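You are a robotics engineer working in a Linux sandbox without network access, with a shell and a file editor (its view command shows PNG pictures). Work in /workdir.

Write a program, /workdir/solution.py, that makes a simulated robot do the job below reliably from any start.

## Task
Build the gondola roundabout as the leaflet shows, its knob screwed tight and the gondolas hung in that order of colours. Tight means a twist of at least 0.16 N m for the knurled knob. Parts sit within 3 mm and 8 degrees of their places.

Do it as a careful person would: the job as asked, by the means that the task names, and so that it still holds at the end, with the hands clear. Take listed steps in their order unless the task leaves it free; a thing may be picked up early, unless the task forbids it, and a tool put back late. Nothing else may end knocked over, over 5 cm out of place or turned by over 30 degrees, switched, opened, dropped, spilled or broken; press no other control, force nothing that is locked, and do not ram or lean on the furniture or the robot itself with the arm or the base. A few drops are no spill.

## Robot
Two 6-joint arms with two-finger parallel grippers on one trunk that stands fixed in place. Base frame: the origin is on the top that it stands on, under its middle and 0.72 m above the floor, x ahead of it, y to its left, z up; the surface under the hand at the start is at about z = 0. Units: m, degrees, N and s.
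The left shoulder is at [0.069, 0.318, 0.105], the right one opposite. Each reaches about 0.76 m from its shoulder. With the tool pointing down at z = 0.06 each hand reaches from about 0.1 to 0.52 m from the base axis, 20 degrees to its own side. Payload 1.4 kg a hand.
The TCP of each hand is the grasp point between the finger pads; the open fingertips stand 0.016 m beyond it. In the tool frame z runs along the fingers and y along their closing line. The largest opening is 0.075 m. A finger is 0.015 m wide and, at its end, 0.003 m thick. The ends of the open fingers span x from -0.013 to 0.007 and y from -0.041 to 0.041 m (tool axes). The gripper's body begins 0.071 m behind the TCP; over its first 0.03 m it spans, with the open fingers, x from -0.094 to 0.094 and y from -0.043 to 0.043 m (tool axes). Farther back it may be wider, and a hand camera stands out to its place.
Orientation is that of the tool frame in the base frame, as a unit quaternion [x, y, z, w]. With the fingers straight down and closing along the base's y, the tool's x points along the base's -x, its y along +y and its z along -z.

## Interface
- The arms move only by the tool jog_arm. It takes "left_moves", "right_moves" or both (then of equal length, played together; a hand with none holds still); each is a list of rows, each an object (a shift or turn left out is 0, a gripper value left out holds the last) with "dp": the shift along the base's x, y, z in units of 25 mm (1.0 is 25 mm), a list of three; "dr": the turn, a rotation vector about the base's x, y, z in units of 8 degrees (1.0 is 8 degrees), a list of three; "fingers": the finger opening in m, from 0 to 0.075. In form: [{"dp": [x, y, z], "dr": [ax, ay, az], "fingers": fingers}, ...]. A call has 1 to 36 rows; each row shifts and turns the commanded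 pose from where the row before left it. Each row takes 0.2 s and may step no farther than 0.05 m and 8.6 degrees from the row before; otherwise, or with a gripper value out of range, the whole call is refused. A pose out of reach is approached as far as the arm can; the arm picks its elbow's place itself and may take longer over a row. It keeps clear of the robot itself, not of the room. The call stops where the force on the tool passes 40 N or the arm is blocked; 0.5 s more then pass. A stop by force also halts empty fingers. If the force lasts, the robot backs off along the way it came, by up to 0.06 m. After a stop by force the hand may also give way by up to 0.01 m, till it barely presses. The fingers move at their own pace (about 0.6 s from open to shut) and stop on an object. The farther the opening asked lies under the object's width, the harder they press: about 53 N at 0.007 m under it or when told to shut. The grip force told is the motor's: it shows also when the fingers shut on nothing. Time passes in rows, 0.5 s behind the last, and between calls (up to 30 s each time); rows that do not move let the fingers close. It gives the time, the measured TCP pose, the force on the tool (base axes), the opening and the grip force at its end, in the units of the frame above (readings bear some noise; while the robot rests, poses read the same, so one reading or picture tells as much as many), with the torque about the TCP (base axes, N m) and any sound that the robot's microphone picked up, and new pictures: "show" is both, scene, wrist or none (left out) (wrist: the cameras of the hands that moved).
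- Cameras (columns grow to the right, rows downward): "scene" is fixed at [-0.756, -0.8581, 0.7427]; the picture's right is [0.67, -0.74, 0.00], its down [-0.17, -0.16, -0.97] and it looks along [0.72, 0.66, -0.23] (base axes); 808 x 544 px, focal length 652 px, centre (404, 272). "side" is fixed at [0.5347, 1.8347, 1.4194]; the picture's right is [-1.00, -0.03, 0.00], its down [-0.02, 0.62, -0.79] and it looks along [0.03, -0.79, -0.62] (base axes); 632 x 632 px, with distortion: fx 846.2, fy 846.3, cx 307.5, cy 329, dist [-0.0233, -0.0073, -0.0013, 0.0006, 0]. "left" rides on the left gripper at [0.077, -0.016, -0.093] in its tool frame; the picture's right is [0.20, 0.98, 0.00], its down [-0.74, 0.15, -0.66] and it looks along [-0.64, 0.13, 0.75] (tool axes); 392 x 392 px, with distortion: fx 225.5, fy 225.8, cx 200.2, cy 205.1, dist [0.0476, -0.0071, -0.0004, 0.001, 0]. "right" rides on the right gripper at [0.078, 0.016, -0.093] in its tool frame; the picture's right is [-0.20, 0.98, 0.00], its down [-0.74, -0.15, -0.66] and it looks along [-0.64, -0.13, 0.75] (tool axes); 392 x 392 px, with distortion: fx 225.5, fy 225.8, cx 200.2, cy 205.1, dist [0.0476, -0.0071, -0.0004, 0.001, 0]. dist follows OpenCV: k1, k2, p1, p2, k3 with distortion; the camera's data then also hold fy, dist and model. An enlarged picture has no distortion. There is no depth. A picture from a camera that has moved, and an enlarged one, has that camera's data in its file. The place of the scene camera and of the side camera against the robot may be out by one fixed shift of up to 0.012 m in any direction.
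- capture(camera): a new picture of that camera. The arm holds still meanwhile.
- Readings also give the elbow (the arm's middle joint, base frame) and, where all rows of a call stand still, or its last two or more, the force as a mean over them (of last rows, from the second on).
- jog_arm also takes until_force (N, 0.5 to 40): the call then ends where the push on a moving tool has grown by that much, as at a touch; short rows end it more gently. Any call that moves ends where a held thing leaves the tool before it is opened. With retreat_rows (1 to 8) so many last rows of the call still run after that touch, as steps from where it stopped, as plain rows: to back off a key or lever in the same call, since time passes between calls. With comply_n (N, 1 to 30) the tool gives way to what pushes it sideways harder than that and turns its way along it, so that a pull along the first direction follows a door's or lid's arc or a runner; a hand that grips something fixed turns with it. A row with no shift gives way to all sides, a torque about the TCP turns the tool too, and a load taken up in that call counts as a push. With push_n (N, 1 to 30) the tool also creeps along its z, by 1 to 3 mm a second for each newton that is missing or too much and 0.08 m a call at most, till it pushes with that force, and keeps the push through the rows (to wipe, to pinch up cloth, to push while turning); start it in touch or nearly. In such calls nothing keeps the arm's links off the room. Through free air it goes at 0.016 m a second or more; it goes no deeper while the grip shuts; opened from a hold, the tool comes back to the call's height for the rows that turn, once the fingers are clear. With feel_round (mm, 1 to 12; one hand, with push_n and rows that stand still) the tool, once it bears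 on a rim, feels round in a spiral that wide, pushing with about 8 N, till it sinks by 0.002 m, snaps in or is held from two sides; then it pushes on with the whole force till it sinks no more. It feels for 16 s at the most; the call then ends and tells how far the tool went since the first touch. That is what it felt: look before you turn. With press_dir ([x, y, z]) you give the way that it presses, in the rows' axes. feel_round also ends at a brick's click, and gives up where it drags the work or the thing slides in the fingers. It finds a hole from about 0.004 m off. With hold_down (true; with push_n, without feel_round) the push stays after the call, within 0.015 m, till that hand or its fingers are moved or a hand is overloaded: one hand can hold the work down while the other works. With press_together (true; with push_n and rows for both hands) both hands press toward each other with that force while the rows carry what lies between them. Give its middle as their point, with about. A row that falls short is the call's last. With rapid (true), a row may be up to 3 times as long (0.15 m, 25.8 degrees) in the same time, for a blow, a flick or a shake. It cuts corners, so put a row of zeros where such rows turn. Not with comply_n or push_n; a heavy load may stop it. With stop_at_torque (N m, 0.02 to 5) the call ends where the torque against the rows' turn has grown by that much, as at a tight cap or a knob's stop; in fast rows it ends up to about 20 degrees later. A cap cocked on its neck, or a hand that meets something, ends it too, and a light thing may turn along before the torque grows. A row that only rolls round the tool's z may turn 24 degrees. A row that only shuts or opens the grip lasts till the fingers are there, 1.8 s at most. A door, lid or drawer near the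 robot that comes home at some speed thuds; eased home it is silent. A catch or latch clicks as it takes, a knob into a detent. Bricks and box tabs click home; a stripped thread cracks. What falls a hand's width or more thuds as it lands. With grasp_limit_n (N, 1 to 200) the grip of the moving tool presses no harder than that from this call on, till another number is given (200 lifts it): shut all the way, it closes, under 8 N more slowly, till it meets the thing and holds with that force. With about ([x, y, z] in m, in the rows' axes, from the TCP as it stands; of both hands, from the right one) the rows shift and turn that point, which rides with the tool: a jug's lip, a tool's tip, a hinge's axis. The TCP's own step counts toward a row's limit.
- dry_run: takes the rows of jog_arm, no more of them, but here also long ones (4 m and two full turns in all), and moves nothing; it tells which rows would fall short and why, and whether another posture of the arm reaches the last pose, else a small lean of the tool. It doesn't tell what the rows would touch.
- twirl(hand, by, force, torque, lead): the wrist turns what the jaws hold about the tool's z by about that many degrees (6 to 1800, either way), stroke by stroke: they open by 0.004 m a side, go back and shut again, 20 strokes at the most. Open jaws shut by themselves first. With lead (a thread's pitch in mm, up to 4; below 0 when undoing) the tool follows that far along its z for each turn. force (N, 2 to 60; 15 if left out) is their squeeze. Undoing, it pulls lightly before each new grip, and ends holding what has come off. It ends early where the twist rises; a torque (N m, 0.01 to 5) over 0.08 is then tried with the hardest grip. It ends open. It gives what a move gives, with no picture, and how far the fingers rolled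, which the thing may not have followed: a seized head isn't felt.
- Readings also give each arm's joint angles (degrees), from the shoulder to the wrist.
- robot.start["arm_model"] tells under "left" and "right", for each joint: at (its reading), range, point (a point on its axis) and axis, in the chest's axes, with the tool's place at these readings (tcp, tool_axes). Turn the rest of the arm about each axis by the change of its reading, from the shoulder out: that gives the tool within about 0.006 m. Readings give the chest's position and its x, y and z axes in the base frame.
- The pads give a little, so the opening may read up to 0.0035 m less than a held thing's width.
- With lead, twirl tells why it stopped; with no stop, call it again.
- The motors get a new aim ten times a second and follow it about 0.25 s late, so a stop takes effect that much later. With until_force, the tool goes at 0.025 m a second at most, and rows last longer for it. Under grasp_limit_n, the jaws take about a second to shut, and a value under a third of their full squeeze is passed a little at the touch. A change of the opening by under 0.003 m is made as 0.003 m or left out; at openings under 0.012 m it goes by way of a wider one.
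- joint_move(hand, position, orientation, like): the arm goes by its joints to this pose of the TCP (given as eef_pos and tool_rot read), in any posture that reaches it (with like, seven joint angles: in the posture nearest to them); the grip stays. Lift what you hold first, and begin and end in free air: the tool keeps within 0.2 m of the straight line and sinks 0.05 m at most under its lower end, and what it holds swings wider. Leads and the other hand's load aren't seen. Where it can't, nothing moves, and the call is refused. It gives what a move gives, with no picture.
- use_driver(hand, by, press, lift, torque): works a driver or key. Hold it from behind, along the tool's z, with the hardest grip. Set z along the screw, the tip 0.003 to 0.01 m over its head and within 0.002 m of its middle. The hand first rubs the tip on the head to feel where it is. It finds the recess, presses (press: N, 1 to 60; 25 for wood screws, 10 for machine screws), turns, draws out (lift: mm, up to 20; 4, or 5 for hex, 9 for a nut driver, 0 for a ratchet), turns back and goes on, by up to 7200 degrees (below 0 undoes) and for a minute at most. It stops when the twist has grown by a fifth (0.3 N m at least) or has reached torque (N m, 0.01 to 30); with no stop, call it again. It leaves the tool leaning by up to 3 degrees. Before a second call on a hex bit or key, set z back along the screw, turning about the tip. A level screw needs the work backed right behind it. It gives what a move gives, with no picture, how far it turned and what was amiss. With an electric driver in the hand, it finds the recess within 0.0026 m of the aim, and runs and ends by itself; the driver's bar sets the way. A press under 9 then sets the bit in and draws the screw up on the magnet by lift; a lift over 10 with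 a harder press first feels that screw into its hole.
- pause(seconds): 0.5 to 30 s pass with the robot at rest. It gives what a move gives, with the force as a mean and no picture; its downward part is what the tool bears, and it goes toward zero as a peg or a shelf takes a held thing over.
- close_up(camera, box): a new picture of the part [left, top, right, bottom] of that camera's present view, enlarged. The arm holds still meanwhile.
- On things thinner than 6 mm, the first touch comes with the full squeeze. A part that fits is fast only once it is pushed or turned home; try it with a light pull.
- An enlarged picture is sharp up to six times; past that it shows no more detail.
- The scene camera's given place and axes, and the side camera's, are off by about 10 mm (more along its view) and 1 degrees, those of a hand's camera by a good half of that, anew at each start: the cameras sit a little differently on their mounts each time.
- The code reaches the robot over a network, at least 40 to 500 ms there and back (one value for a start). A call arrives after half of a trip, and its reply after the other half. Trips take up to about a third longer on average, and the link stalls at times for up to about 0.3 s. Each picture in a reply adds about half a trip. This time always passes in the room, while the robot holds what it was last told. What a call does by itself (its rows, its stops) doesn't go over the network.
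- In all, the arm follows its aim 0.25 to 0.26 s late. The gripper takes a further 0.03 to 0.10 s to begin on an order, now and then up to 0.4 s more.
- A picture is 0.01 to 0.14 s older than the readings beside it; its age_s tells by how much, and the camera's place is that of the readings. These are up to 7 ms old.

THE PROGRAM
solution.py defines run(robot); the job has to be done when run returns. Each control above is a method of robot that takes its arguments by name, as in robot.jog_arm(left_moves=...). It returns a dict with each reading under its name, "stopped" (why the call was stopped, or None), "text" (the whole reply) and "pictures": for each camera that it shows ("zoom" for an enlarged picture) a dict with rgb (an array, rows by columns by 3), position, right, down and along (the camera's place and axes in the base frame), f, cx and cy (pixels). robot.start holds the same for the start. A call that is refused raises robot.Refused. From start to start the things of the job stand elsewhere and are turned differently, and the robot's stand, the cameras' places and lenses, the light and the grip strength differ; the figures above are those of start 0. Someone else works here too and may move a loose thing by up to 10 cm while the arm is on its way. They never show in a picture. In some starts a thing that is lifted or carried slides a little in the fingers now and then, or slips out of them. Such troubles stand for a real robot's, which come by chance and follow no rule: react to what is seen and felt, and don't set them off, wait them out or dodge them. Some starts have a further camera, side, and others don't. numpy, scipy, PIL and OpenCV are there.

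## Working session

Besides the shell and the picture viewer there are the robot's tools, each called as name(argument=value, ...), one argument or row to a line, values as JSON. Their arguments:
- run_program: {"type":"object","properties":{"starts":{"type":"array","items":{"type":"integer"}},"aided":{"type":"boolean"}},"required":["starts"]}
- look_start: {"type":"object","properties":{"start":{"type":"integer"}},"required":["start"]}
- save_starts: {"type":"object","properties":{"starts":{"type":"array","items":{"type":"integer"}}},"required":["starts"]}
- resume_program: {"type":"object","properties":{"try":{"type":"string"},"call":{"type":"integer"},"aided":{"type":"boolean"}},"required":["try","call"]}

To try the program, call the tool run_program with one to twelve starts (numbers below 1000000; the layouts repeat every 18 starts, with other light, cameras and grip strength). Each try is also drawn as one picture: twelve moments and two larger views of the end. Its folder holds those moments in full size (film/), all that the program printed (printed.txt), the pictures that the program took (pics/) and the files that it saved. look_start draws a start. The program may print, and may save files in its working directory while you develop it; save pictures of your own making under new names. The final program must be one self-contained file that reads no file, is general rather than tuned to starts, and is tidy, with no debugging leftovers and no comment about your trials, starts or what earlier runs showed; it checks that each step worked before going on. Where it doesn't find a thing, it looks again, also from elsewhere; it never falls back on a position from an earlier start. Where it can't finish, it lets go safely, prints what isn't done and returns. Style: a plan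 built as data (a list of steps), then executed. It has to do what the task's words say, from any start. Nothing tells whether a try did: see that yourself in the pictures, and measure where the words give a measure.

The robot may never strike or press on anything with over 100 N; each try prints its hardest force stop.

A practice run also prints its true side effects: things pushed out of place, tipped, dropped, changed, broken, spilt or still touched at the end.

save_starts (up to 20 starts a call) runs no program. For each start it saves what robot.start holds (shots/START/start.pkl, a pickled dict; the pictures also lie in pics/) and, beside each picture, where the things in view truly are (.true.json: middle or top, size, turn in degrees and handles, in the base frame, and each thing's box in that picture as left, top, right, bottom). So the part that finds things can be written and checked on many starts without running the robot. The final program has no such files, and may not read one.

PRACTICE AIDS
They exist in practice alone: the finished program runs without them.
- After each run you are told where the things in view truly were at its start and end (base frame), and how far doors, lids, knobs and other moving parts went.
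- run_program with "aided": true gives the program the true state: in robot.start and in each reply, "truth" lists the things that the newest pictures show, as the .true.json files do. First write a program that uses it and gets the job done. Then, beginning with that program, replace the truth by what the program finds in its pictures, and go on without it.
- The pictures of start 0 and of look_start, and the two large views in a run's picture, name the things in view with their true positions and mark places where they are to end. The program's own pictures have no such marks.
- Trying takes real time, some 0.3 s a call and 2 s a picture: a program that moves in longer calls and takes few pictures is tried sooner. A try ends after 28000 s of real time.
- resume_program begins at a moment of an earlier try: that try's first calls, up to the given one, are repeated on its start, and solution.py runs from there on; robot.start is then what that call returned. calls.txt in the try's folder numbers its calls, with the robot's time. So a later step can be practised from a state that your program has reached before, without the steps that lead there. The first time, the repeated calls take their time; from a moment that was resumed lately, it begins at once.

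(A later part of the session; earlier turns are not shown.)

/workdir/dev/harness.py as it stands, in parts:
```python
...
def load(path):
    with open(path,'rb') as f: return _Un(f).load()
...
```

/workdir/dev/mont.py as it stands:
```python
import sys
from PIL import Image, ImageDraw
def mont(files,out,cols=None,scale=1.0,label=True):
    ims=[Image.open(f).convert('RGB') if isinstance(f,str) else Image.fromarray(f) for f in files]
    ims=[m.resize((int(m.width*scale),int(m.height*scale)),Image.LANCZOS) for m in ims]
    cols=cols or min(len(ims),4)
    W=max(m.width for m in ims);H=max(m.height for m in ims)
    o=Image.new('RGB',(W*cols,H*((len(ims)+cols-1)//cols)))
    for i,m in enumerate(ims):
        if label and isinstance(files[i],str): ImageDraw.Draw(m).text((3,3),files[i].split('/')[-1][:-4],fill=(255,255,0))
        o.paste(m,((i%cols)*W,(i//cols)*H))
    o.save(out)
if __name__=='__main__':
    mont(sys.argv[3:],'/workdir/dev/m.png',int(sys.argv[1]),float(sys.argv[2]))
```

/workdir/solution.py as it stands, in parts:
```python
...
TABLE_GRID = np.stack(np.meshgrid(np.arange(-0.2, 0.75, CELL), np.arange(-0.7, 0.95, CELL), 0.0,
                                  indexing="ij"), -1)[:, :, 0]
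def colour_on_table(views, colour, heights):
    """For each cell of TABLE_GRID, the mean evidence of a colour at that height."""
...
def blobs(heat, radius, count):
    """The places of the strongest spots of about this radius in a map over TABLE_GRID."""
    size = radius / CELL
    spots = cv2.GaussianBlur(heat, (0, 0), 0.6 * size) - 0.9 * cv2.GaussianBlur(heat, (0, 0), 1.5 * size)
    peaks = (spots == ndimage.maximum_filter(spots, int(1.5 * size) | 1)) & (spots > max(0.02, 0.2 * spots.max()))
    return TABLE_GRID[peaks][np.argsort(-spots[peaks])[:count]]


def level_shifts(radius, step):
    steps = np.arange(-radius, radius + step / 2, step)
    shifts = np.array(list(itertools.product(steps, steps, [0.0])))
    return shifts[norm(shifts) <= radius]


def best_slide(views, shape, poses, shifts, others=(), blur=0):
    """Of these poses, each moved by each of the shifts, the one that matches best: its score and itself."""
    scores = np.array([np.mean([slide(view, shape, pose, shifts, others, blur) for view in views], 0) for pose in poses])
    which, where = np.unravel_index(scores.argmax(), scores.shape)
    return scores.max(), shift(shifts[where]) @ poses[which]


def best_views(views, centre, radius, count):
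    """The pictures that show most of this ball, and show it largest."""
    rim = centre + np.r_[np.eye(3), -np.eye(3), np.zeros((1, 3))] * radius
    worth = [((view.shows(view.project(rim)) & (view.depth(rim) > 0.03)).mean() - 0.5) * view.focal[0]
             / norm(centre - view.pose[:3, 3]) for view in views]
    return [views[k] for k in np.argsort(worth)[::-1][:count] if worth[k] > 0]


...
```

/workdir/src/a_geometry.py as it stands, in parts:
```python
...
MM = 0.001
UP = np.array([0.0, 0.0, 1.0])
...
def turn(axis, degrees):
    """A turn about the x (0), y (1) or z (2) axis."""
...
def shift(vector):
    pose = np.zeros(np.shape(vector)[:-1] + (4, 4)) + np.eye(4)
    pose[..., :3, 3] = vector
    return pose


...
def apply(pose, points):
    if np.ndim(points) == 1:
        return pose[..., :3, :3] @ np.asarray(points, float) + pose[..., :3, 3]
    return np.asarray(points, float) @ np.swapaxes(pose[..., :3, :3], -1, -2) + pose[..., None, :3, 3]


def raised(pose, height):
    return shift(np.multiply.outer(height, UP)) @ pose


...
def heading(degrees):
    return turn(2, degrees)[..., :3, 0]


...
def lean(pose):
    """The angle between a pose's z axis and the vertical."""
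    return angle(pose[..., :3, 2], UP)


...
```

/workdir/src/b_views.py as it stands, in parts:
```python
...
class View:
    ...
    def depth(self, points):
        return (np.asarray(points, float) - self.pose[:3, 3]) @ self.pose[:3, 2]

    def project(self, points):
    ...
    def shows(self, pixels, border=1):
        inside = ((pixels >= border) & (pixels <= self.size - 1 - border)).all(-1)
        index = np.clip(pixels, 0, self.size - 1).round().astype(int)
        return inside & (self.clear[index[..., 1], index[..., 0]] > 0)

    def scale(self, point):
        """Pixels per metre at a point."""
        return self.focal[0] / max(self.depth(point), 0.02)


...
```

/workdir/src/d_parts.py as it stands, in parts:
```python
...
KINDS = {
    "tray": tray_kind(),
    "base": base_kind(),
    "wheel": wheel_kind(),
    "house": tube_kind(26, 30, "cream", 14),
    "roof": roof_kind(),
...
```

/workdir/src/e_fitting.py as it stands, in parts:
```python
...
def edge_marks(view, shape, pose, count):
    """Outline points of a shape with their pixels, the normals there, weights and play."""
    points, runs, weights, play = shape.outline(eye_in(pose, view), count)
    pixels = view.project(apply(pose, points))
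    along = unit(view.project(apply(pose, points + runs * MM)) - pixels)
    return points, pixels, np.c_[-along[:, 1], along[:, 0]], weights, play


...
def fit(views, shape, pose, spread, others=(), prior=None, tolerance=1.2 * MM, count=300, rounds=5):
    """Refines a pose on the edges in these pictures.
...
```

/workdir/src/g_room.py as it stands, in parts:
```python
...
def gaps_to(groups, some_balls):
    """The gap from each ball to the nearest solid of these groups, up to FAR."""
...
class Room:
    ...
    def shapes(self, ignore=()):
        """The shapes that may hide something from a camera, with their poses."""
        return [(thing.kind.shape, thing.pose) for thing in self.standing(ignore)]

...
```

```bash
cd /workdir/dev && cat >> lib.py <<'E'
def survey(s):
    return load(sorted(glob.glob(f'/workdir/runs/01[567]_start{s}/survey.pkl'))[-1])
def crop(v,items,centre,radius,size=200,n=260):
    c=v.project(centre);h=radius*v.scale(centre);S=size/(2*h)
    M=np.array([[S,0,size/2-.5-S*c[0]],[0,S,size/2-.5-S*c[1]]]);im=cv2.warpAffine(v.rgb,M,(size,size),flags=cv2.INTER_CUBIC)
    for sh,pose in items:
        m=edge_marks(v,sh,pose,n)
        for p in m[1][v.shows(m[1])&(v.depth(apply(pose,m[0]))>.02)]:
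            u,w=(M@[*p,1]).round().astype(int)
            if 0<=u<size and 0<=w<size: im[w,u]=(0,255,255)
    return im
E
cat > t15.py <<'E'
from lib import *
def spot(kind):
    sh=kind.shape;m=sh.colours==kind.colour
    return np.average(sh.centres[m],0,sh.areas[m])*UP
STANDING=(0.02,0.02,1.5*MM,1,1,20);LYING=(0.02,0.02,1.5*MM,4,4,20);LEANING=(.02,.02,4*MM,10,10,20)
def resting(room,kind,place):
    levels=np.unique(room.level(place+heading(np.arange(0,360,45))*kind.radius*MM))
    yaws=np.arange(0,kind.period or 1,min(30,400/kind.radius))
    def over(poses,heights):
        poses=np.concatenate([raised(poses,h) for h in heights])
        return shift((place-apply(poses,spot(kind)))*(1,1,0))@poses
    yield over(turn(2,yaws),levels),STANDING
    if kind.lying: yield over(turn(2,np.arange(0,360,15))@turn(1,kind.lying[0]),levels+kind.lying[1]*MM),LYING
    if len(levels)>1 and not kind.period:
        slope=min(400/kind.radius,25)
        yield over(turn(2,np.arange(0,360,45))@turn(1,slope),[kind.radius*MM*math.sin(math.radians(slope))]),LEANING
def examine(room,kind,place,views,others):
    views=best_views(views,place+spot(kind),kind.shape.reach*.7,5)
    best=None
    if len(views)<2: return None
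    for poses,spread in resting(room,kind,place):
        sc,pose=best_slide(views[:4],kind.shape,poses,level_shifts(.016+kind.radius*MM/4,MM),others,blur=1)
        f=fit(views,kind.shape,pose,spread,others,tolerance=2*MM,count=150,rounds=4);f.sl=sc
        if best is None or f.score>best.score: best=f
        if best.score>.7:break
    return best
if __name__=='__main__':
  ims=[]
  for s in map(int,sys.argv[1:]):
    S=survey(s);room=S.room;t0=time.time()
    for t in room.parts:t.kind=KINDS[t.name.rstrip(' 12')]
    level=room.level(TABLE_GRID)
    free=gaps_to([[x] for x in room.fixtures]+[room.base.solids],np.concatenate([TABLE_GRID+UP*.015,0*level[...,None]],-1))>0.003
    for t in room.parts:
        if t.name=='fir 2':continue
        k=t.kind;t1=time.time();c=[]
        for h in {round(spot(k)[2],2),round(k.lying[1]*MM if k.lying else spot(k)[2],2)}:
            heat=colour_on_table(S.views,k.colour,level+h)*free
            c+=list(blobs(heat,min(k.radius,60)*MM,5))
        t2=time.time()
        F=[examine(room,k,p,S.views,room.shapes()) for p in c];F=sorted([f for f in F if f],key=lambda f:-f.score)
        print(s,t.name.ljust(15),'%.1f %.1f'%(t2-t1,time.time()-t2),len(c),' | '.join('%.2f e%.2f c%.2f s%.2f %s %d'%(f.score,f.edges,f.colour,f.sl,(apply(f.pose,k.shape.middle)*1000).round().astype(int),lean(f.pose)) for f in F[:3]))
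        if F: ims.append(crop(F[0].found[0].view,[(k.shape,F[0].pose)],apply(F[0].pose,k.shape.middle),k.shape.reach*1.3,180))
    print(time.time()-t0)
  mont(ims,'m.png',8)
E
python3 t15.py 0 2 16
```

```text
0 blue flag       0.9 7.7 10 0.39 e0.51 c0.69 s0.35 [414 499  39] 0 | 0.15 e0.24 c0.51 s0.19 [396 729  13] 86 | 0.14 e0.27 c0.34 s0.20 [315 736   3] 84
0 red flag        0.9 6.4 8 0.48 e0.53 c0.88 s0.44 [414 567  39] 0 | 0.19 e0.21 c0.88 s0.28 [122 -66   5] 89 | 0.17 e0.20 c0.83 s0.28 [118 -22   5] 92
0 fir 1           1.2 5.0 6 0.32 e0.36 c0.84 s0.33 [376 505  42] 0 | 0.32 e0.36 c0.84 s0.33 [376 505  42] 0 | 0.30 e0.43 c0.60 s0.31 [442 724  42] 0
0 house           1.1 9.3 10 0.65 e0.79 c0.75 s0.53 [254 728  24] 0 | 0.65 e0.79 c0.75 s0.53 [254 728  24] 0 | 0.24 e0.25 c0.91 s0.33 [510 422  25] 94
0 roof            0.7 0.5 5 0.08 e0.09 c0.77 s0.16 [ 151 -277   11] 0 | 0.07 e0.09 c0.70 s0.16 [156 348  10] 0
0 long sleeve     1.1 7.9 10 0.66 e0.77 c0.82 s0.60 [244 535  26] 0 | 0.33 e0.40 c0.77 s0.33 [ 466 -157   20] 90 | 0.26 e0.31 c0.79 s0.25 [461 -89  18] 89
0 short sleeve    0.5 3.7 5 0.63 e0.67 c0.92 s0.73 [ 217 -194   19] 0 | 0.35 e0.37 c0.93 s0.46 [116 -43  10] 90 | 0.20 e0.25 c0.74 s0.29 [456 622  18] 95
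0 ring            1.1 7.1 10 0.55 e0.60 c0.90 s0.67 [236 -16  13] 0 | 0.55 e0.60 c0.90 s0.67 [236 -16  13] 0 | 0.36 e0.56 c0.53 s0.25 [414 499  13] 0
0 wheel           0.5 2.3 5 0.52 e0.53 c0.98 s0.42 [ 354 -212   21] 0 | 0.07 e0.10 c0.66 s0.15 [382 655  21] 0 | 0.06 e0.07 c0.87 s0.15 [274 502  21] 0
0 knob            0.4 1.9 3 0.48 e0.55 c0.82 s0.58 [117 -41  10] 0 | 0.24 e0.26 c0.90 s0.31 [457 632  26] 85 | 0.20 e0.27 c0.64 s0.29 [ 222 -194   20] 0
0 blue gondola    0.8 2.1 4 0.44 e0.53 c0.78 s0.48 [340 656  44] 0 | 0.43 e0.52 c0.78 s0.46 [340 656  44] 0 | 0.08 e0.17 c0.27 s0.12 [399 504  27] 91
0 yellow gondola  0.8 2.8 6 0.67 e0.72 c0.91 s0.68 [288  49  45] 0 | 0.67 e0.72 c0.91 s0.68 [288  49  45] 0 | 0.10 e0.21 c0.31 s0.15 [239 -22  46] 0
0 red gondola     0.7 4.5 7 0.52 e0.56 c0.89 s0.49 [452 626  44] 0 | 0.51 e0.56 c0.89 s0.50 [452 626  44] 0 | 0.27 e0.42 c0.53 s0.25 [121 -37  35] 0
0 purple gondola  1.0 1.7 2 0.47 e0.53 c0.85 s0.36 [524 492  16] 90 | 0.47 e0.54 c0.83 s0.44 [524 492  15] 91
0 orange gondola  0.9 9.3 10 0.58 e0.66 c0.83 s0.55 [310 586  44] 0 | 0.58 e0.66 c0.83 s0.54 [310 586  44] 0 | 0.13 e0.21 c0.53 s0.16 [467 -94  26] 87
0 green gondola   1.1 6.5 6 0.61 e0.62 c0.98 s0.54 [283 207  43] 0 | 0.61 e0.62 c0.98 s0.55 [283 207  43] 0 | 0.12 e0.20 c0.47 s0.19 [447 729  41] 20
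92.50925922393799
2 blue flag       1.0 6.5 7 0.48 e0.59 c0.75 s0.43 [461 302  38] 0 | 0.16 e0.28 c0.46 s0.20 [503 311  11] 85 | 0.14 e0.28 c0.36 s0.24 [501 331  12] 86
2 red flag        0.9 8.6 9 0.56 e0.58 c0.95 s0.52 [460 370  39] 0 | 0.34 e0.36 c0.91 s0.42 [ 202 -295    7] 87 | 0.30 e0.35 c0.80 s0.33 [ 100 -207    5] 91
2 fir 1           1.4 8.2 6 0.40 e0.46 c0.82 s0.45 [513 496  33] 0 | 0.37 e0.45 c0.78 s0.42 [513 496  32] 0 | 0.33 e0.39 c0.78 s0.42 [514 443  33] 0
2 house           1.0 4.1 10 0.85 e0.89 c0.95 s0.75 [356 418  23] 0 | 0.85 e0.89 c0.95 s0.76 [356 418  23] 0 | 0.28 e0.31 c0.88 s0.34 [ 294 -510   26] 82
2 roof            0.5 1.1 5 0.72 e0.76 c0.94 s0.67 [275 395  19] 0 | 0.11 e0.16 c0.57 s0.15 [ 124 -220   11] 0 | 0.10 e0.14 c0.62 s0.19 [514 385  16] 14
2 long sleeve     1.0 6.5 10 0.84 e0.88 c0.95 s0.82 [275 309  26] 0 | 0.84 e0.88 c0.95 s0.82 [275 309  26] 0 | 0.26 e0.27 c0.96 s0.31 [ 510 -278   19] 90
2 short sleeve    0.6 2.9 5 0.55 e0.62 c0.84 s0.63 [ 202 -273    9] 90 | 0.35 e0.38 c0.92 s0.56 [ 117 -204   11] 89 | 0.23 e0.25 c0.91 s0.35 [437 465  18] 91
2 ring            1.1 5.9 10 0.69 e0.79 c0.84 s0.63 [ 273 -321   13] 0 | 0.67 e0.76 c0.84 s0.70 [ 273 -321   13] 0 | 0.47 e0.71 c0.55 s0.32 [460 438  13] 0
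2 wheel           0.4 3.1 5 0.49 e0.51 c0.96 s0.50 [ 414 -390   21] 0 | 0.06 e0.07 c0.73 s0.16 [396 475  21] 0 | 0.05 e0.05 c0.90 s0.12 [ 395 -165   12] 0
2 knob            0.5 2.1 4 0.56 e0.68 c0.76 s0.55 [ 118 -207    8] 0 | 0.29 e0.39 c0.66 s0.46 [ 204 -272   14] 88 | 0.24 e0.25 c0.94 s0.40 [447 469  25] 92
2 blue gondola    0.8 3.5 5 0.47 e0.66 c0.60 s0.39 [352 606  17] 89 | 0.46 e0.66 c0.60 s0.43 [352 606  17] 89 | 0.10 e0.20 c0.33 s0.14 [499 304  24] 89
2 yellow gondola  0.9 6.9 10 0.73 e0.77 c0.93 s0.65 [ 317 -153   45] 0 | 0.73 e0.77 c0.93 s0.65 [ 317 -153   45] 0 | 0.14 e0.27 c0.34 s0.14 [ 277 -320   44] 0
2 red gondola     1.0 6.0 8 0.57 e0.59 c0.95 s0.59 [441 467  44] 0 | 0.57 e0.59 c0.95 s0.58 [441 467  44] 0 | 0.24 e0.35 c0.58 s0.23 [ 110 -225   17] 90
2 purple gondola  1.1 2.2 3 0.57 e0.64 c0.85 s0.36 [573 303  16] 90 | 0.56 e0.63 c0.85 s0.54 [573 303  15] 90 | 0.10 e0.19 c0.38 s0.15 [579 295  16] 88
2 orange gondola  1.0 10.2 10 0.55 e0.60 c0.88 s0.57 [501 382  44] 0 | 0.54 e0.60 c0.88 s0.56 [501 383  44] 0 | 0.15 e0.32 c0.30 s0.18 [ 104 -213   17] 90
2 green gondola   1.0 6.0 6 0.64 e0.65 c0.99 s0.58 [ 430 -206   44] 0 | 0.64 e0.65 c0.99 s0.58 [ 430 -206   44] 0 | 0.25 e0.33 c0.66 s0.31 [515 444  36] 21
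97.94326877593994
16 blue flag       1.2 6.3 6 0.53 e0.60 c0.85 s0.53 [397 501  39] 0 | 0.17 e0.24 c0.60 s0.28 [306 731  12] 87 | 0.17 e0.24 c0.60 s0.27 [306 732  12] 87
16 red flag        0.9 9.0 9 0.60 e0.65 c0.89 s0.59 [396 568  39] 0 | 0.24 e0.28 c0.82 s0.30 [  93 -120    3] 81 | 0.24 e0.28 c0.82 s0.31 [  93 -120    3] 81
16 fir 1           1.0 5.2 6 0.51 e0.57 c0.87 s0.50 [450 512  33] 0 | 0.51 e0.57 c0.86 s0.50 [450 512  33] 0 | 0.43 e0.51 c0.79 s0.44 [428 747  32] 0
16 house           0.6 5.0 10 0.25 e0.27 c0.87 s0.35 [ 207 -325   26] 92 | 0.24 e0.25 c0.97 s0.35 [483 428  26] 90 | 0.24 e0.25 c0.97 s0.35 [483 428  26] 90
16 roof            0.5 0.9 5 0.72 e0.79 c0.88 s0.68 [211 594  19] 0 | 0.12 e0.17 c0.58 s0.21 [661 530  10] 0 | 0.09 e0.10 c0.77 s0.17 [139 392  10] 0
16 long sleeve     0.9 8.3 10 0.28 e0.29 c0.96 s0.39 [  99 -345   12] 89 | 0.28 e0.29 c0.96 s0.39 [  99 -345   12] 89 | 0.26 e0.27 c0.96 s0.32 [445 -31  20] 91
16 short sleeve    0.6 4.5 5 0.48 e0.60 c0.73 s0.54 [ 131 -182   13] 0 | 0.32 e0.36 c0.86 s0.48 [ 94 -97  11] 88 | 0.31 e0.33 c0.90 s0.38 [444 619  17] 83
16 ring            1.0 7.6 10 0.28 e0.32 c0.83 s0.40 [278  20  23] 91 | 0.28 e0.32 c0.83 s0.40 [278  20  23] 91 | 0.25 e0.26 c0.93 s0.33 [448  16   9] 30
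16 wheel           0.5 2.4 5 0.36 e0.37 c0.97 s0.39 [ 282 -231   22] 0 | 0.07 e0.07 c0.93 s0.13 [248 523  12] 0 | 0.06 e0.07 c0.75 s0.14 [379 547  21] 0
16 knob            0.5 3.9 4 0.46 e0.54 c0.79 s0.55 [ 97 -95   9] 0 | 0.25 e0.27 c0.90 s0.39 [448 627  20] 0 | 0.21 e0.31 c0.55 s0.30 [ 135 -181   17] 91
16 blue gondola    0.9 3.0 4 0.49 e0.61 c0.74 s0.56 [323 702  44] 0 | 0.49 e0.61 c0.74 s0.56 [323 702  44] 0 | 0.11 e0.22 c0.34 s0.15 [432 502  25] 89
16 yellow gondola  0.7 1.9 4 0.72 e0.77 c0.91 s0.70 [289  23  45] 0 | 0.72 e0.77 c0.91 s0.69 [289  23  45] 0 | 0.11 e0.28 c0.21 s0.12 [103  -1  36] 0
16 red gondola     0.9 6.2 7 0.59 e0.63 c0.92 s0.54 [439 622  43] 0 | 0.59 e0.63 c0.92 s0.58 [439 622  43] 0 | 0.22 e0.35 c0.49 s0.24 [100 -94  38] 0
16 purple gondola  0.8 2.5 3 0.66 e0.69 c0.95 s0.68 [345 552  45] 0 | 0.66 e0.69 c0.95 s0.68 [345 552  45] 0 | 0.14 e0.18 c0.70 s0.18 [369 578  26] 89
16 orange gondola  1.0 7.3 10 0.67 e0.73 c0.88 s0.68 [338 640  44] 0 | 0.67 e0.73 c0.88 s0.66 [338 640  44] 0 | 0.16 e0.20 c0.75 s0.23 [692 600  16] 92
16 green gondola   0.8 5.3 6 0.67 e0.68 c0.96 s0.67 [264  74  45] 0 | 0.65 e0.67 c0.96 s0.67 [264  74  45] 0 | 0.25 e0.32 c0.69 s0.31 [446 509  40] 20
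92.39621806144714
```

View /workdir/dev/m.png

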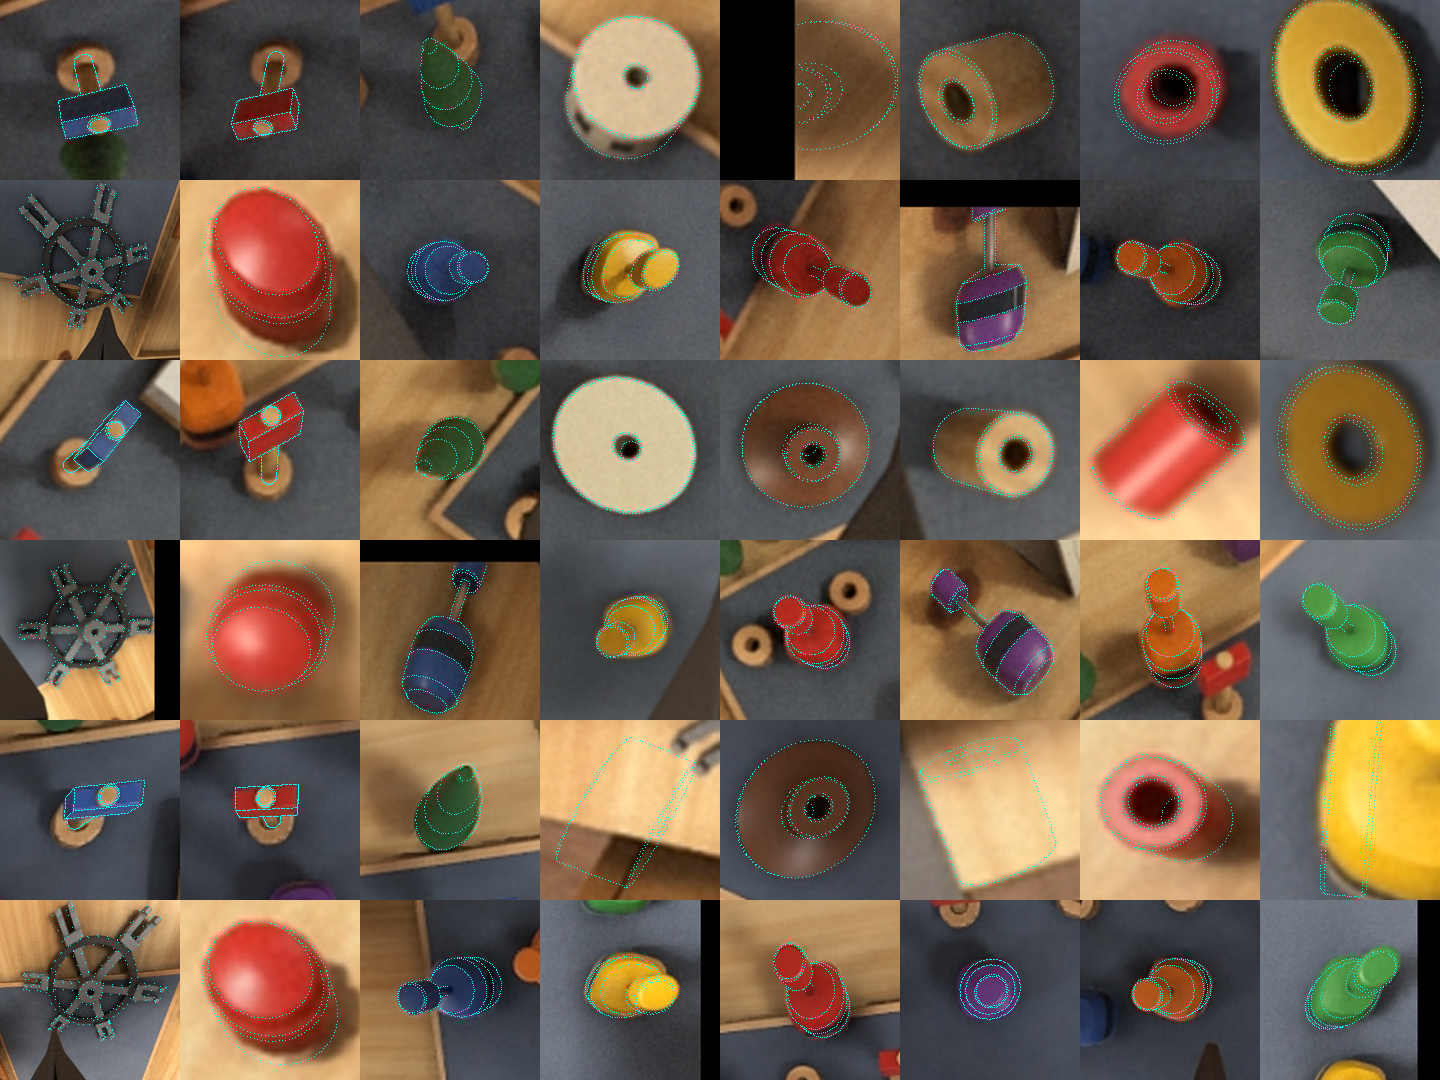

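```bash
cd /workdir/dev && ls ../runs/009_start0 ../runs/009_start0/pics | head -120 | tr '\n' ' '; cat dimfit.py; cat x2.py; sed -n 1,57p dims.py
```

```text
../runs/009_start0: calls.txt film film.png fir_c.pkl fir_c.png fir_c_f.pkl fir_c_f.png flag_c.pkl flag_c.png flag_c_f.pkl flag_c_f.png fork_a.pkl fork_a.png fork_a_f.pkl fork_a_f.png fork_b.pkl fork_b.png fork_b_f.pkl fork_b_f.png gondola_a.pkl gondola_a.png gondola_a_f.pkl gondola_a_f.png gondola_b.pkl gondola_b.png gondola_b_f.pkl gondola_b_f.png hole.pkl hole.png hole_f.pkl hole_f.png house_c.pkl house_c.png house_c_f.pkl house_c_f.png knob_a.pkl knob_a.png knob_a_f.pkl knob_a_f.png knob_b.pkl knob_b.png knob_b_f.pkl knob_b_f.png log.txt mast.pkl mast.png mast_f.pkl mast_f.png pics printed.txt ring_a.pkl ring_a.png ring_a_f.pkl ring_a_f.png ring_b.pkl ring_b.png ring_b_f.pkl ring_b_f.png roof_c.pkl roof_c.png roof_c_f.pkl roof_c_f.png sleeve_a.pkl sleeve_a.png sleeve_a_f.pkl sleeve_a_f.png sleeve_b.pkl sleeve_b.png sleeve_b_f.pkl sleeve_b_f.png sleeve_c.pkl sleeve_c.png sleeve_c_f.pkl sleeve_c_f.png solution.py wheel_a.pkl wheel_a.png wheel_a_f.pkl wheel_a_f.png wheel_b.pkl wheel_b.png wheel_b_f.pkl wheel_b_f.png  ../runs/009_start0/pics: 000_left.json 000_left.png 000_right.json 000_right.png 000_scene.json 000_scene.png 000_side.json 000_side.png 011_right.json 011_right.png 012_zoom.json 012_zoom.png 017_right.json 017_right.png 018_zoom.json 018_zoom.png 024_right.json 024_right.png 025_zoom.json 025_zoom.png 030_right.json 030_right.png 031_zoom.json 031_zoom.png 037_right.json 037_right.png 038_zoom.json 038_zoom.png 043_right.json 043_right.png 044_zoom.json 044_zoom.png 050_right.json 050_right.png from lib import *
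def dimfit(f,p0,items,spread,iters=6,count=600,tol0=.001,others=None):
    """items: list of [views, pose]; f(p)->Shape"""
    p0=np.array(p0,float);p=p0.copy();pri=[P for _,P in items];spread=np.array(spread,float);n=len(p)
    for it in range(iters):
        sh=f(p);C=sh.corners.reshape(-1,3);D=[(f(p+e*.05).corners.reshape(-1,3)-C)/.05 for e in np.eye(n)]
        H=np.eye(n)*.1;g=.1*(p-p0);keep=[];res=[]
        from scipy.spatial import cKDTree
        tr=cKDTree(C);IA=tr.query(sh.edges[:,0])[1];IB=tr.query(sh.edges[:,1])[1];run=sh.edges[:,1]-sh.edges[:,0]
        for k,(vs,P) in enumerate(items):
            A=[];b=[]
            for v in vs:
                e=find_edges(v,sh,P,max(.00015,tol0*.6**it),others[k] if others else (),count=count)
                if not len(e.points): continue
                e.weigh(P);X=e.points;J,m=e.equations(P,P[:3,3]);res.append((e.misses(P)*e.noise)[e.strength>.7])
                t=np.clip(((X[:,None]-sh.edges[:,0])*run).sum(2)/(run**2).sum(1),0,1);i=norm(X[:,None]-sh.edges[:,0]-t[...,None]*run).argmin(1);t=t[np.arange(len(i)),i][:,None]
                Jp=np.array([(((d[IA[i]]*(1-t)+d[IB[i]]*t)@P[:3,:3].T)*J[:,:3]).sum(1) for d in D]).T
                A.append(np.c_[Jp,J]);b.append(m)
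            if not A: keep.append(None);continue
            A=np.vstack(A);b=np.concatenate(b);M=A.T@A;r=A.T@b;M[n:,n:]+=np.diag(spread**-2);r[n:]+=np.concatenate(difference(pri[k],P))/spread**2
            Mi=np.linalg.inv(M[n:,n:]);H+=M[:n,:n]-M[:n,n:]@Mi@M[n:,:n];g+=r[:n]-M[:n,n:]@Mi@r[n:];keep.append((Mi,M[n:,:n],r[n:]))
        d=-np.linalg.solve(H,g);p+=d
        for item,kp in zip(items,keep):
            if kp: s=-kp[0]@(kp[2]+kp[1]@d);item[1]=moved(item[1],s[:3],s[3:])
    print('p',p.round(2).tolist(),'sd',np.sqrt(np.diag(np.linalg.inv(H))).round(2).tolist(),'res px',np.median(np.abs(np.concatenate(res))).round(2),len(items))
    return p
import pickle,sys,time
def run(robot):
    sys.stdout=open('log.txt','w')
    try: print(len(pickle.load(open('/workdir/shots/0/start.pkl','rb'))),'can read')
    except Exception as e: print('cannot read',e)
    import os;print(os.getcwd(),os.cpu_count())
    S=int(np.argmin(norm(np.array(KEYS)-np.r_[robot.start['left_eef_pos'],robot.start['right_eef_pos']])))
    a='left';K=Kinematics(a,robot.start);st={'cmd':pose_of(robot.start[a+'_eef_pos'],Rotation.from_quat(robot.start[a+'_tool_rot']).as_rotvec(degrees=True))};L=[]
    def play(qs,tag,**k):
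        rows=[]
        for q in qs:
            P=K.flange(q);dp,dr=difference(st["cmd"],P);st["cmd"]=P;n=int(max(norm(dp)/.049,norm(dr)/8.5))+1;rows+=[{"dp":(dp/.025/n).tolist(),"dr":(dr/8/n).tolist()}]*n
        for i in range(0,len(rows),36): r=robot.jog_arm(left_moves=rows[i:i+36],**k)
        L.append((tag,np.array(qs[-1]),{k:v for k,v in r.items() if k.startswith(a) or k=='time_s'}));return K.joints_of(r[a+'_joint angles'])
    def wait(t,tag):
        r=robot.pause(seconds=t);L.append((tag,L[-1][1],{k:v for k,v in r.items() if k.startswith(a) or k=='time_s'}))
    def go(q):
        q0=K.flange_joints(st['cmd']);n=int(np.abs(q-q0).sum()/5)+2;return play(list(np.linspace(q0,q,n)[1:]),'go')
    q=K.flange_joints(st['cmd']);go(np.array([q[0],0,62,80,0,q[5]]))
    Q=np.array([10.1,-21.9,98,72.2,-4.5,9.4]);go(np.array([10,-20,75,75,0,9.]))
    P=K.flange(Q);r=robot.joint_move(hand=a,position=P[:3,3].tolist(),orientation=Rotation.from_matrix(P[:3,:3]).as_quat().tolist());st['cmd']=P;print(r['text'])
    rng=np.random.default_rng(S);B=np.array([.35,.7,.95,1.05,.6,.7])
    def pic():
        r=robot.close_up(camera=a,box=[170,60,236,126]);L[-1][2]['pic']=r['pictures']['zoom']
    m=play([Q]*3,'c');pic()
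    for j in (4,0,1):
        for v in np.arange(1,15)*.17*B[j]*(-1 if j==1 else 1): m=play([Q+np.eye(6)[j]*v]*2,('stair',j,v));pic()
        Q=m
    for i in range(36):
        sel=np.eye(6)[[0,4,3,1,2,0][i%6]]*(-1)**(i//12)*(3 if i%6==5 else 1.6)
        m=play([m+B*sel,m,m],('pulse',sel));pic()
    r=robot.jog_arm(left_moves=[{'dp':[0,0,1.5]}]*8);print(r['text']);print([k for k in r])
    pickle.dump(L,open('x.pkl','wb'));sys.stdout.flush()
from lib import *
import lib,collections
lib.COLOURS=collections.defaultdict(lambda:((0,360),(0,1),(0,2)))
kins,V,pts,T=load_survey('/workdir/runs/008_start0')
def vw(n):
    d=pickle.load(open(f'/workdir/runs/009_start0/{n}.pkl','rb'));v=View(d['pic'],kins[d['cam']],0.);v.hide_own_gripper(.006);return v
def draw(v,sh,pose,S=2):
    im=cv2.resize(v.rgb,None,fx=S,fy=S,interpolation=cv2.INTER_CUBIC)
    for p in edge_marks(v,sh,pose,700)[1]: cv2.circle(im,tuple(((p+.5)*S-.5).round().astype(int).tolist()),1,(0,255,255),-1)
    return im
def gond(p): return lathe([(0,0),(p[0],0),(p[1],p[2]),(p[3],p[4],'dark'),(p[3],p[5],'c'),(p[6],p[7]),(p[8],p[9]),(0,p[10])],'c',play=1.2)+lathe([(p[11],p[10]-1),(p[11],p[12]+1)],'any',sides=14)+lathe([(0,p[12]),(p[13]-1,p[12]),(p[13],p[12]+1),(p[13],73),(p[13]-1,74),(0,74)],'c')
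def fir(p): return lathe([(0,0),(p[0],0),(p[0],p[1])],'w')+lathe([(0,p[1]),(p[2],p[1]),(p[3],p[4]),(15,p[5]),(p[6],p[7]),(p[8],p[9]),(p[10],p[11]),(p[12],p[13]),(p[14],69),(0,69)],'g')
def flag(p): return lathe([(p[0],9),(p[0],63.3),(p[0]-.7,64),(0,64)],'w')+block((-13,13),(-4.5,4.5),(p[1],p[2]),'r')+tube(p[3],p[4],'w',p[5])
def knob(p): return lathe([(0,0),(p[0],0),(p[0],p[1]),(p[2],p[3]),(p[4],p[5]),(0,p[5]+.5)],'r',play=.25)
def roof(p): return lathe([(0,0),(29,0),(29,p[0]),(p[1],p[2]),(p[1],21.2),(p[1]-.8,22),(5.55,22),(4.75,21.2,'any'),(4.75,0)],'b')
def wheel(p):
    F=tube(p[0],24,'g',chamfer=.6)+lathe([(p[1],p[3]),(p[2],p[3]),(p[2],p[4]),(p[1],p[4]),(p[1],p[3])],'d',sides=40)
    for a in range(0,360,60):
        F+=block((p[0]-1,p[8]),(-p[5],p[5]),(0,p[6]),'g',a)+block((p[8],p[9]),(-p[10],p[10]),(0,p[7]),'g',a)
        for s in ((p[11],p[10]),(-p[10],-p[11])): F+=block((p[9],p[12]),s,(0,p[13]),'g',a)+block((p[12],91),s,(0,p[14]),'g',a)
    return F
J={'gondola':(gond,[12,15,5,16,15,23,15.5,30,11.5,37,40,2,60,6.5],['gondola_a','gondola_b'],[.288,.048,.009],0),
'fir':(fir,[4,17,11.5,11.5,25,30,10,40,12.5,43,7,53,8.5,56,2.8],['fir_c'],[.377,.502,.009],0),
'flag':(flag,[3.7,44,62,11,9,4.7],['flag_c'],[.415,.564,.009],90),
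'knob':(knob,[14,14,12.5,15.5,11,21],['knob_a','knob_b'],[.115,-.06,0],0),
'roof':(roof,[2.5,11,11],['roof_c'],[.23,.59,.009],0),
'ring':(lambda p:tube(13,9,'b',p[0],p[1]),[4.75,.8],['ring_a','ring_b'],[.236,-.018,.009],0),
'short':(lambda p:tube(p[2],24,'b',p[0],p[1]),[4.75,.8,10],['sleeve_a','sleeve_b'],[.216,-.194,.009],0),
'long':(lambda p:tube(p[2],36,'b',p[0],p[1]),[4.75,.8,12],['sleeve_c'],[.245,.532,.009],0),
'house':(lambda p:tube(p[2],30,'b',p[0],p[1]),[4.75,.8,26],['house_c'],[.256,.725,.009],0),
'wheel':(wheel,[13,50,56,0,9,4.5,8,13,57,65,9,3.7,86,8,12],['wheel_a','wheel_b','fork_a','fork_b'],[.353,-.212,.009],88)}
out=[]
for n in sys.argv[1:]:
    f,p0,names,pos,yaw=J[n];p0=np.array(p0,float);p=p0.copy();vs=[vw(a) for a in names];sh=Shape(f(p));poses=[];pri=[]
    for v in vs:
        P=upright(pos,yaw)
        for r in (.03,.005): P=back_to_level(v,sh,slide(v,sh,P,r,blur=4)[1],pos[2])
        poses.append(P);pri.append(P)
    SP=np.array([.02,.02,.004 if n!='knob' else .0005,.7,.7,3])
    for it in range(10):
        sh=Shape(f(p));shs=[Shape(f(p+e*.05)) for e in np.eye(len(p))];A=[];b=[]
        for k,v in enumerate(vs):
            e=find_edges(v,sh,poses[k],max(.00015,.0015*.7**it),count=900);w=e.trust(poses[k]);m=e.misses(poses[k]);X=e.points.copy()
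            run=sh.edges[:,1]-sh.edges[:,0];t=np.clip(((X[:,None]-sh.edges[:,0])*run).sum(2)/(run**2).sum(1),0,1);i=norm(X[:,None]-sh.edges[:,0]-t[...,None]*run).argmin(1);t=t[np.arange(len(i)),i][:,None]
            C=sh.corners.reshape(-1,3);ia=norm(sh.edges[i,0][:,None]-C).argmin(1);ib=norm(sh.edges[i,1][:,None]-C).argmin(1)
            Jm=np.zeros((len(m),len(p)+6*len(vs)))
            for j,s2 in enumerate(shs):
                D=s2.corners.reshape(-1,3)-C;e.points=X+D[ia]*(1-t)+D[ib]*t;Jm[:,j]=(e.misses(poses[k])-m)/.05
            e.points=X
            for j,d in enumerate(np.diag(SP)*1e-3): Jm[:,len(p)+6*k+j]=(e.misses(moved(poses[k],d[:3],d[3:]))-m)/1e-3
            A.append(Jm*w[:,None]);b.append(m*w)
        A=np.vstack(A)*.5;b=np.concatenate(b)*.5;x=np.r_[p-p0,np.concatenate([np.concatenate(difference(a,c))/SP for a,c in zip(pri,poses)])];W=np.r_[np.full(len(p),.2),np.ones(6*len(vs))]
        d=-np.linalg.solve(A.T@A+np.diag(W),A.T@b+W*x);p+=d[:len(p)]
        poses=[moved(P,dd[:3],dd[3:]) for P,dd in zip(poses,d[len(p):].reshape(-1,6)*SP)]
    print(n,p.round(2).tolist(),[(P[:3,3]*1000).round(1).tolist()+[round(lean(P),1)] for P in poses])
    out+=[draw(v,Shape(f(p)),P,1.3) for v,P in zip(vs,poses)][::2] if n not in ('ring','short','long','house') else []
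mont(out,'/workdir/dev/m.png',4)
```

```bash
cd /workdir/runs/009_start0 && python3 ../../dev/mont.py 4 1 fir_c.png gondola_a.png gondola_b.png knob_a.png knob_b.png house_c.png fork_a.png fork_b.png mast.png roof_c.png wheel_a.png flag_c.png
```

```text
(no output)
```

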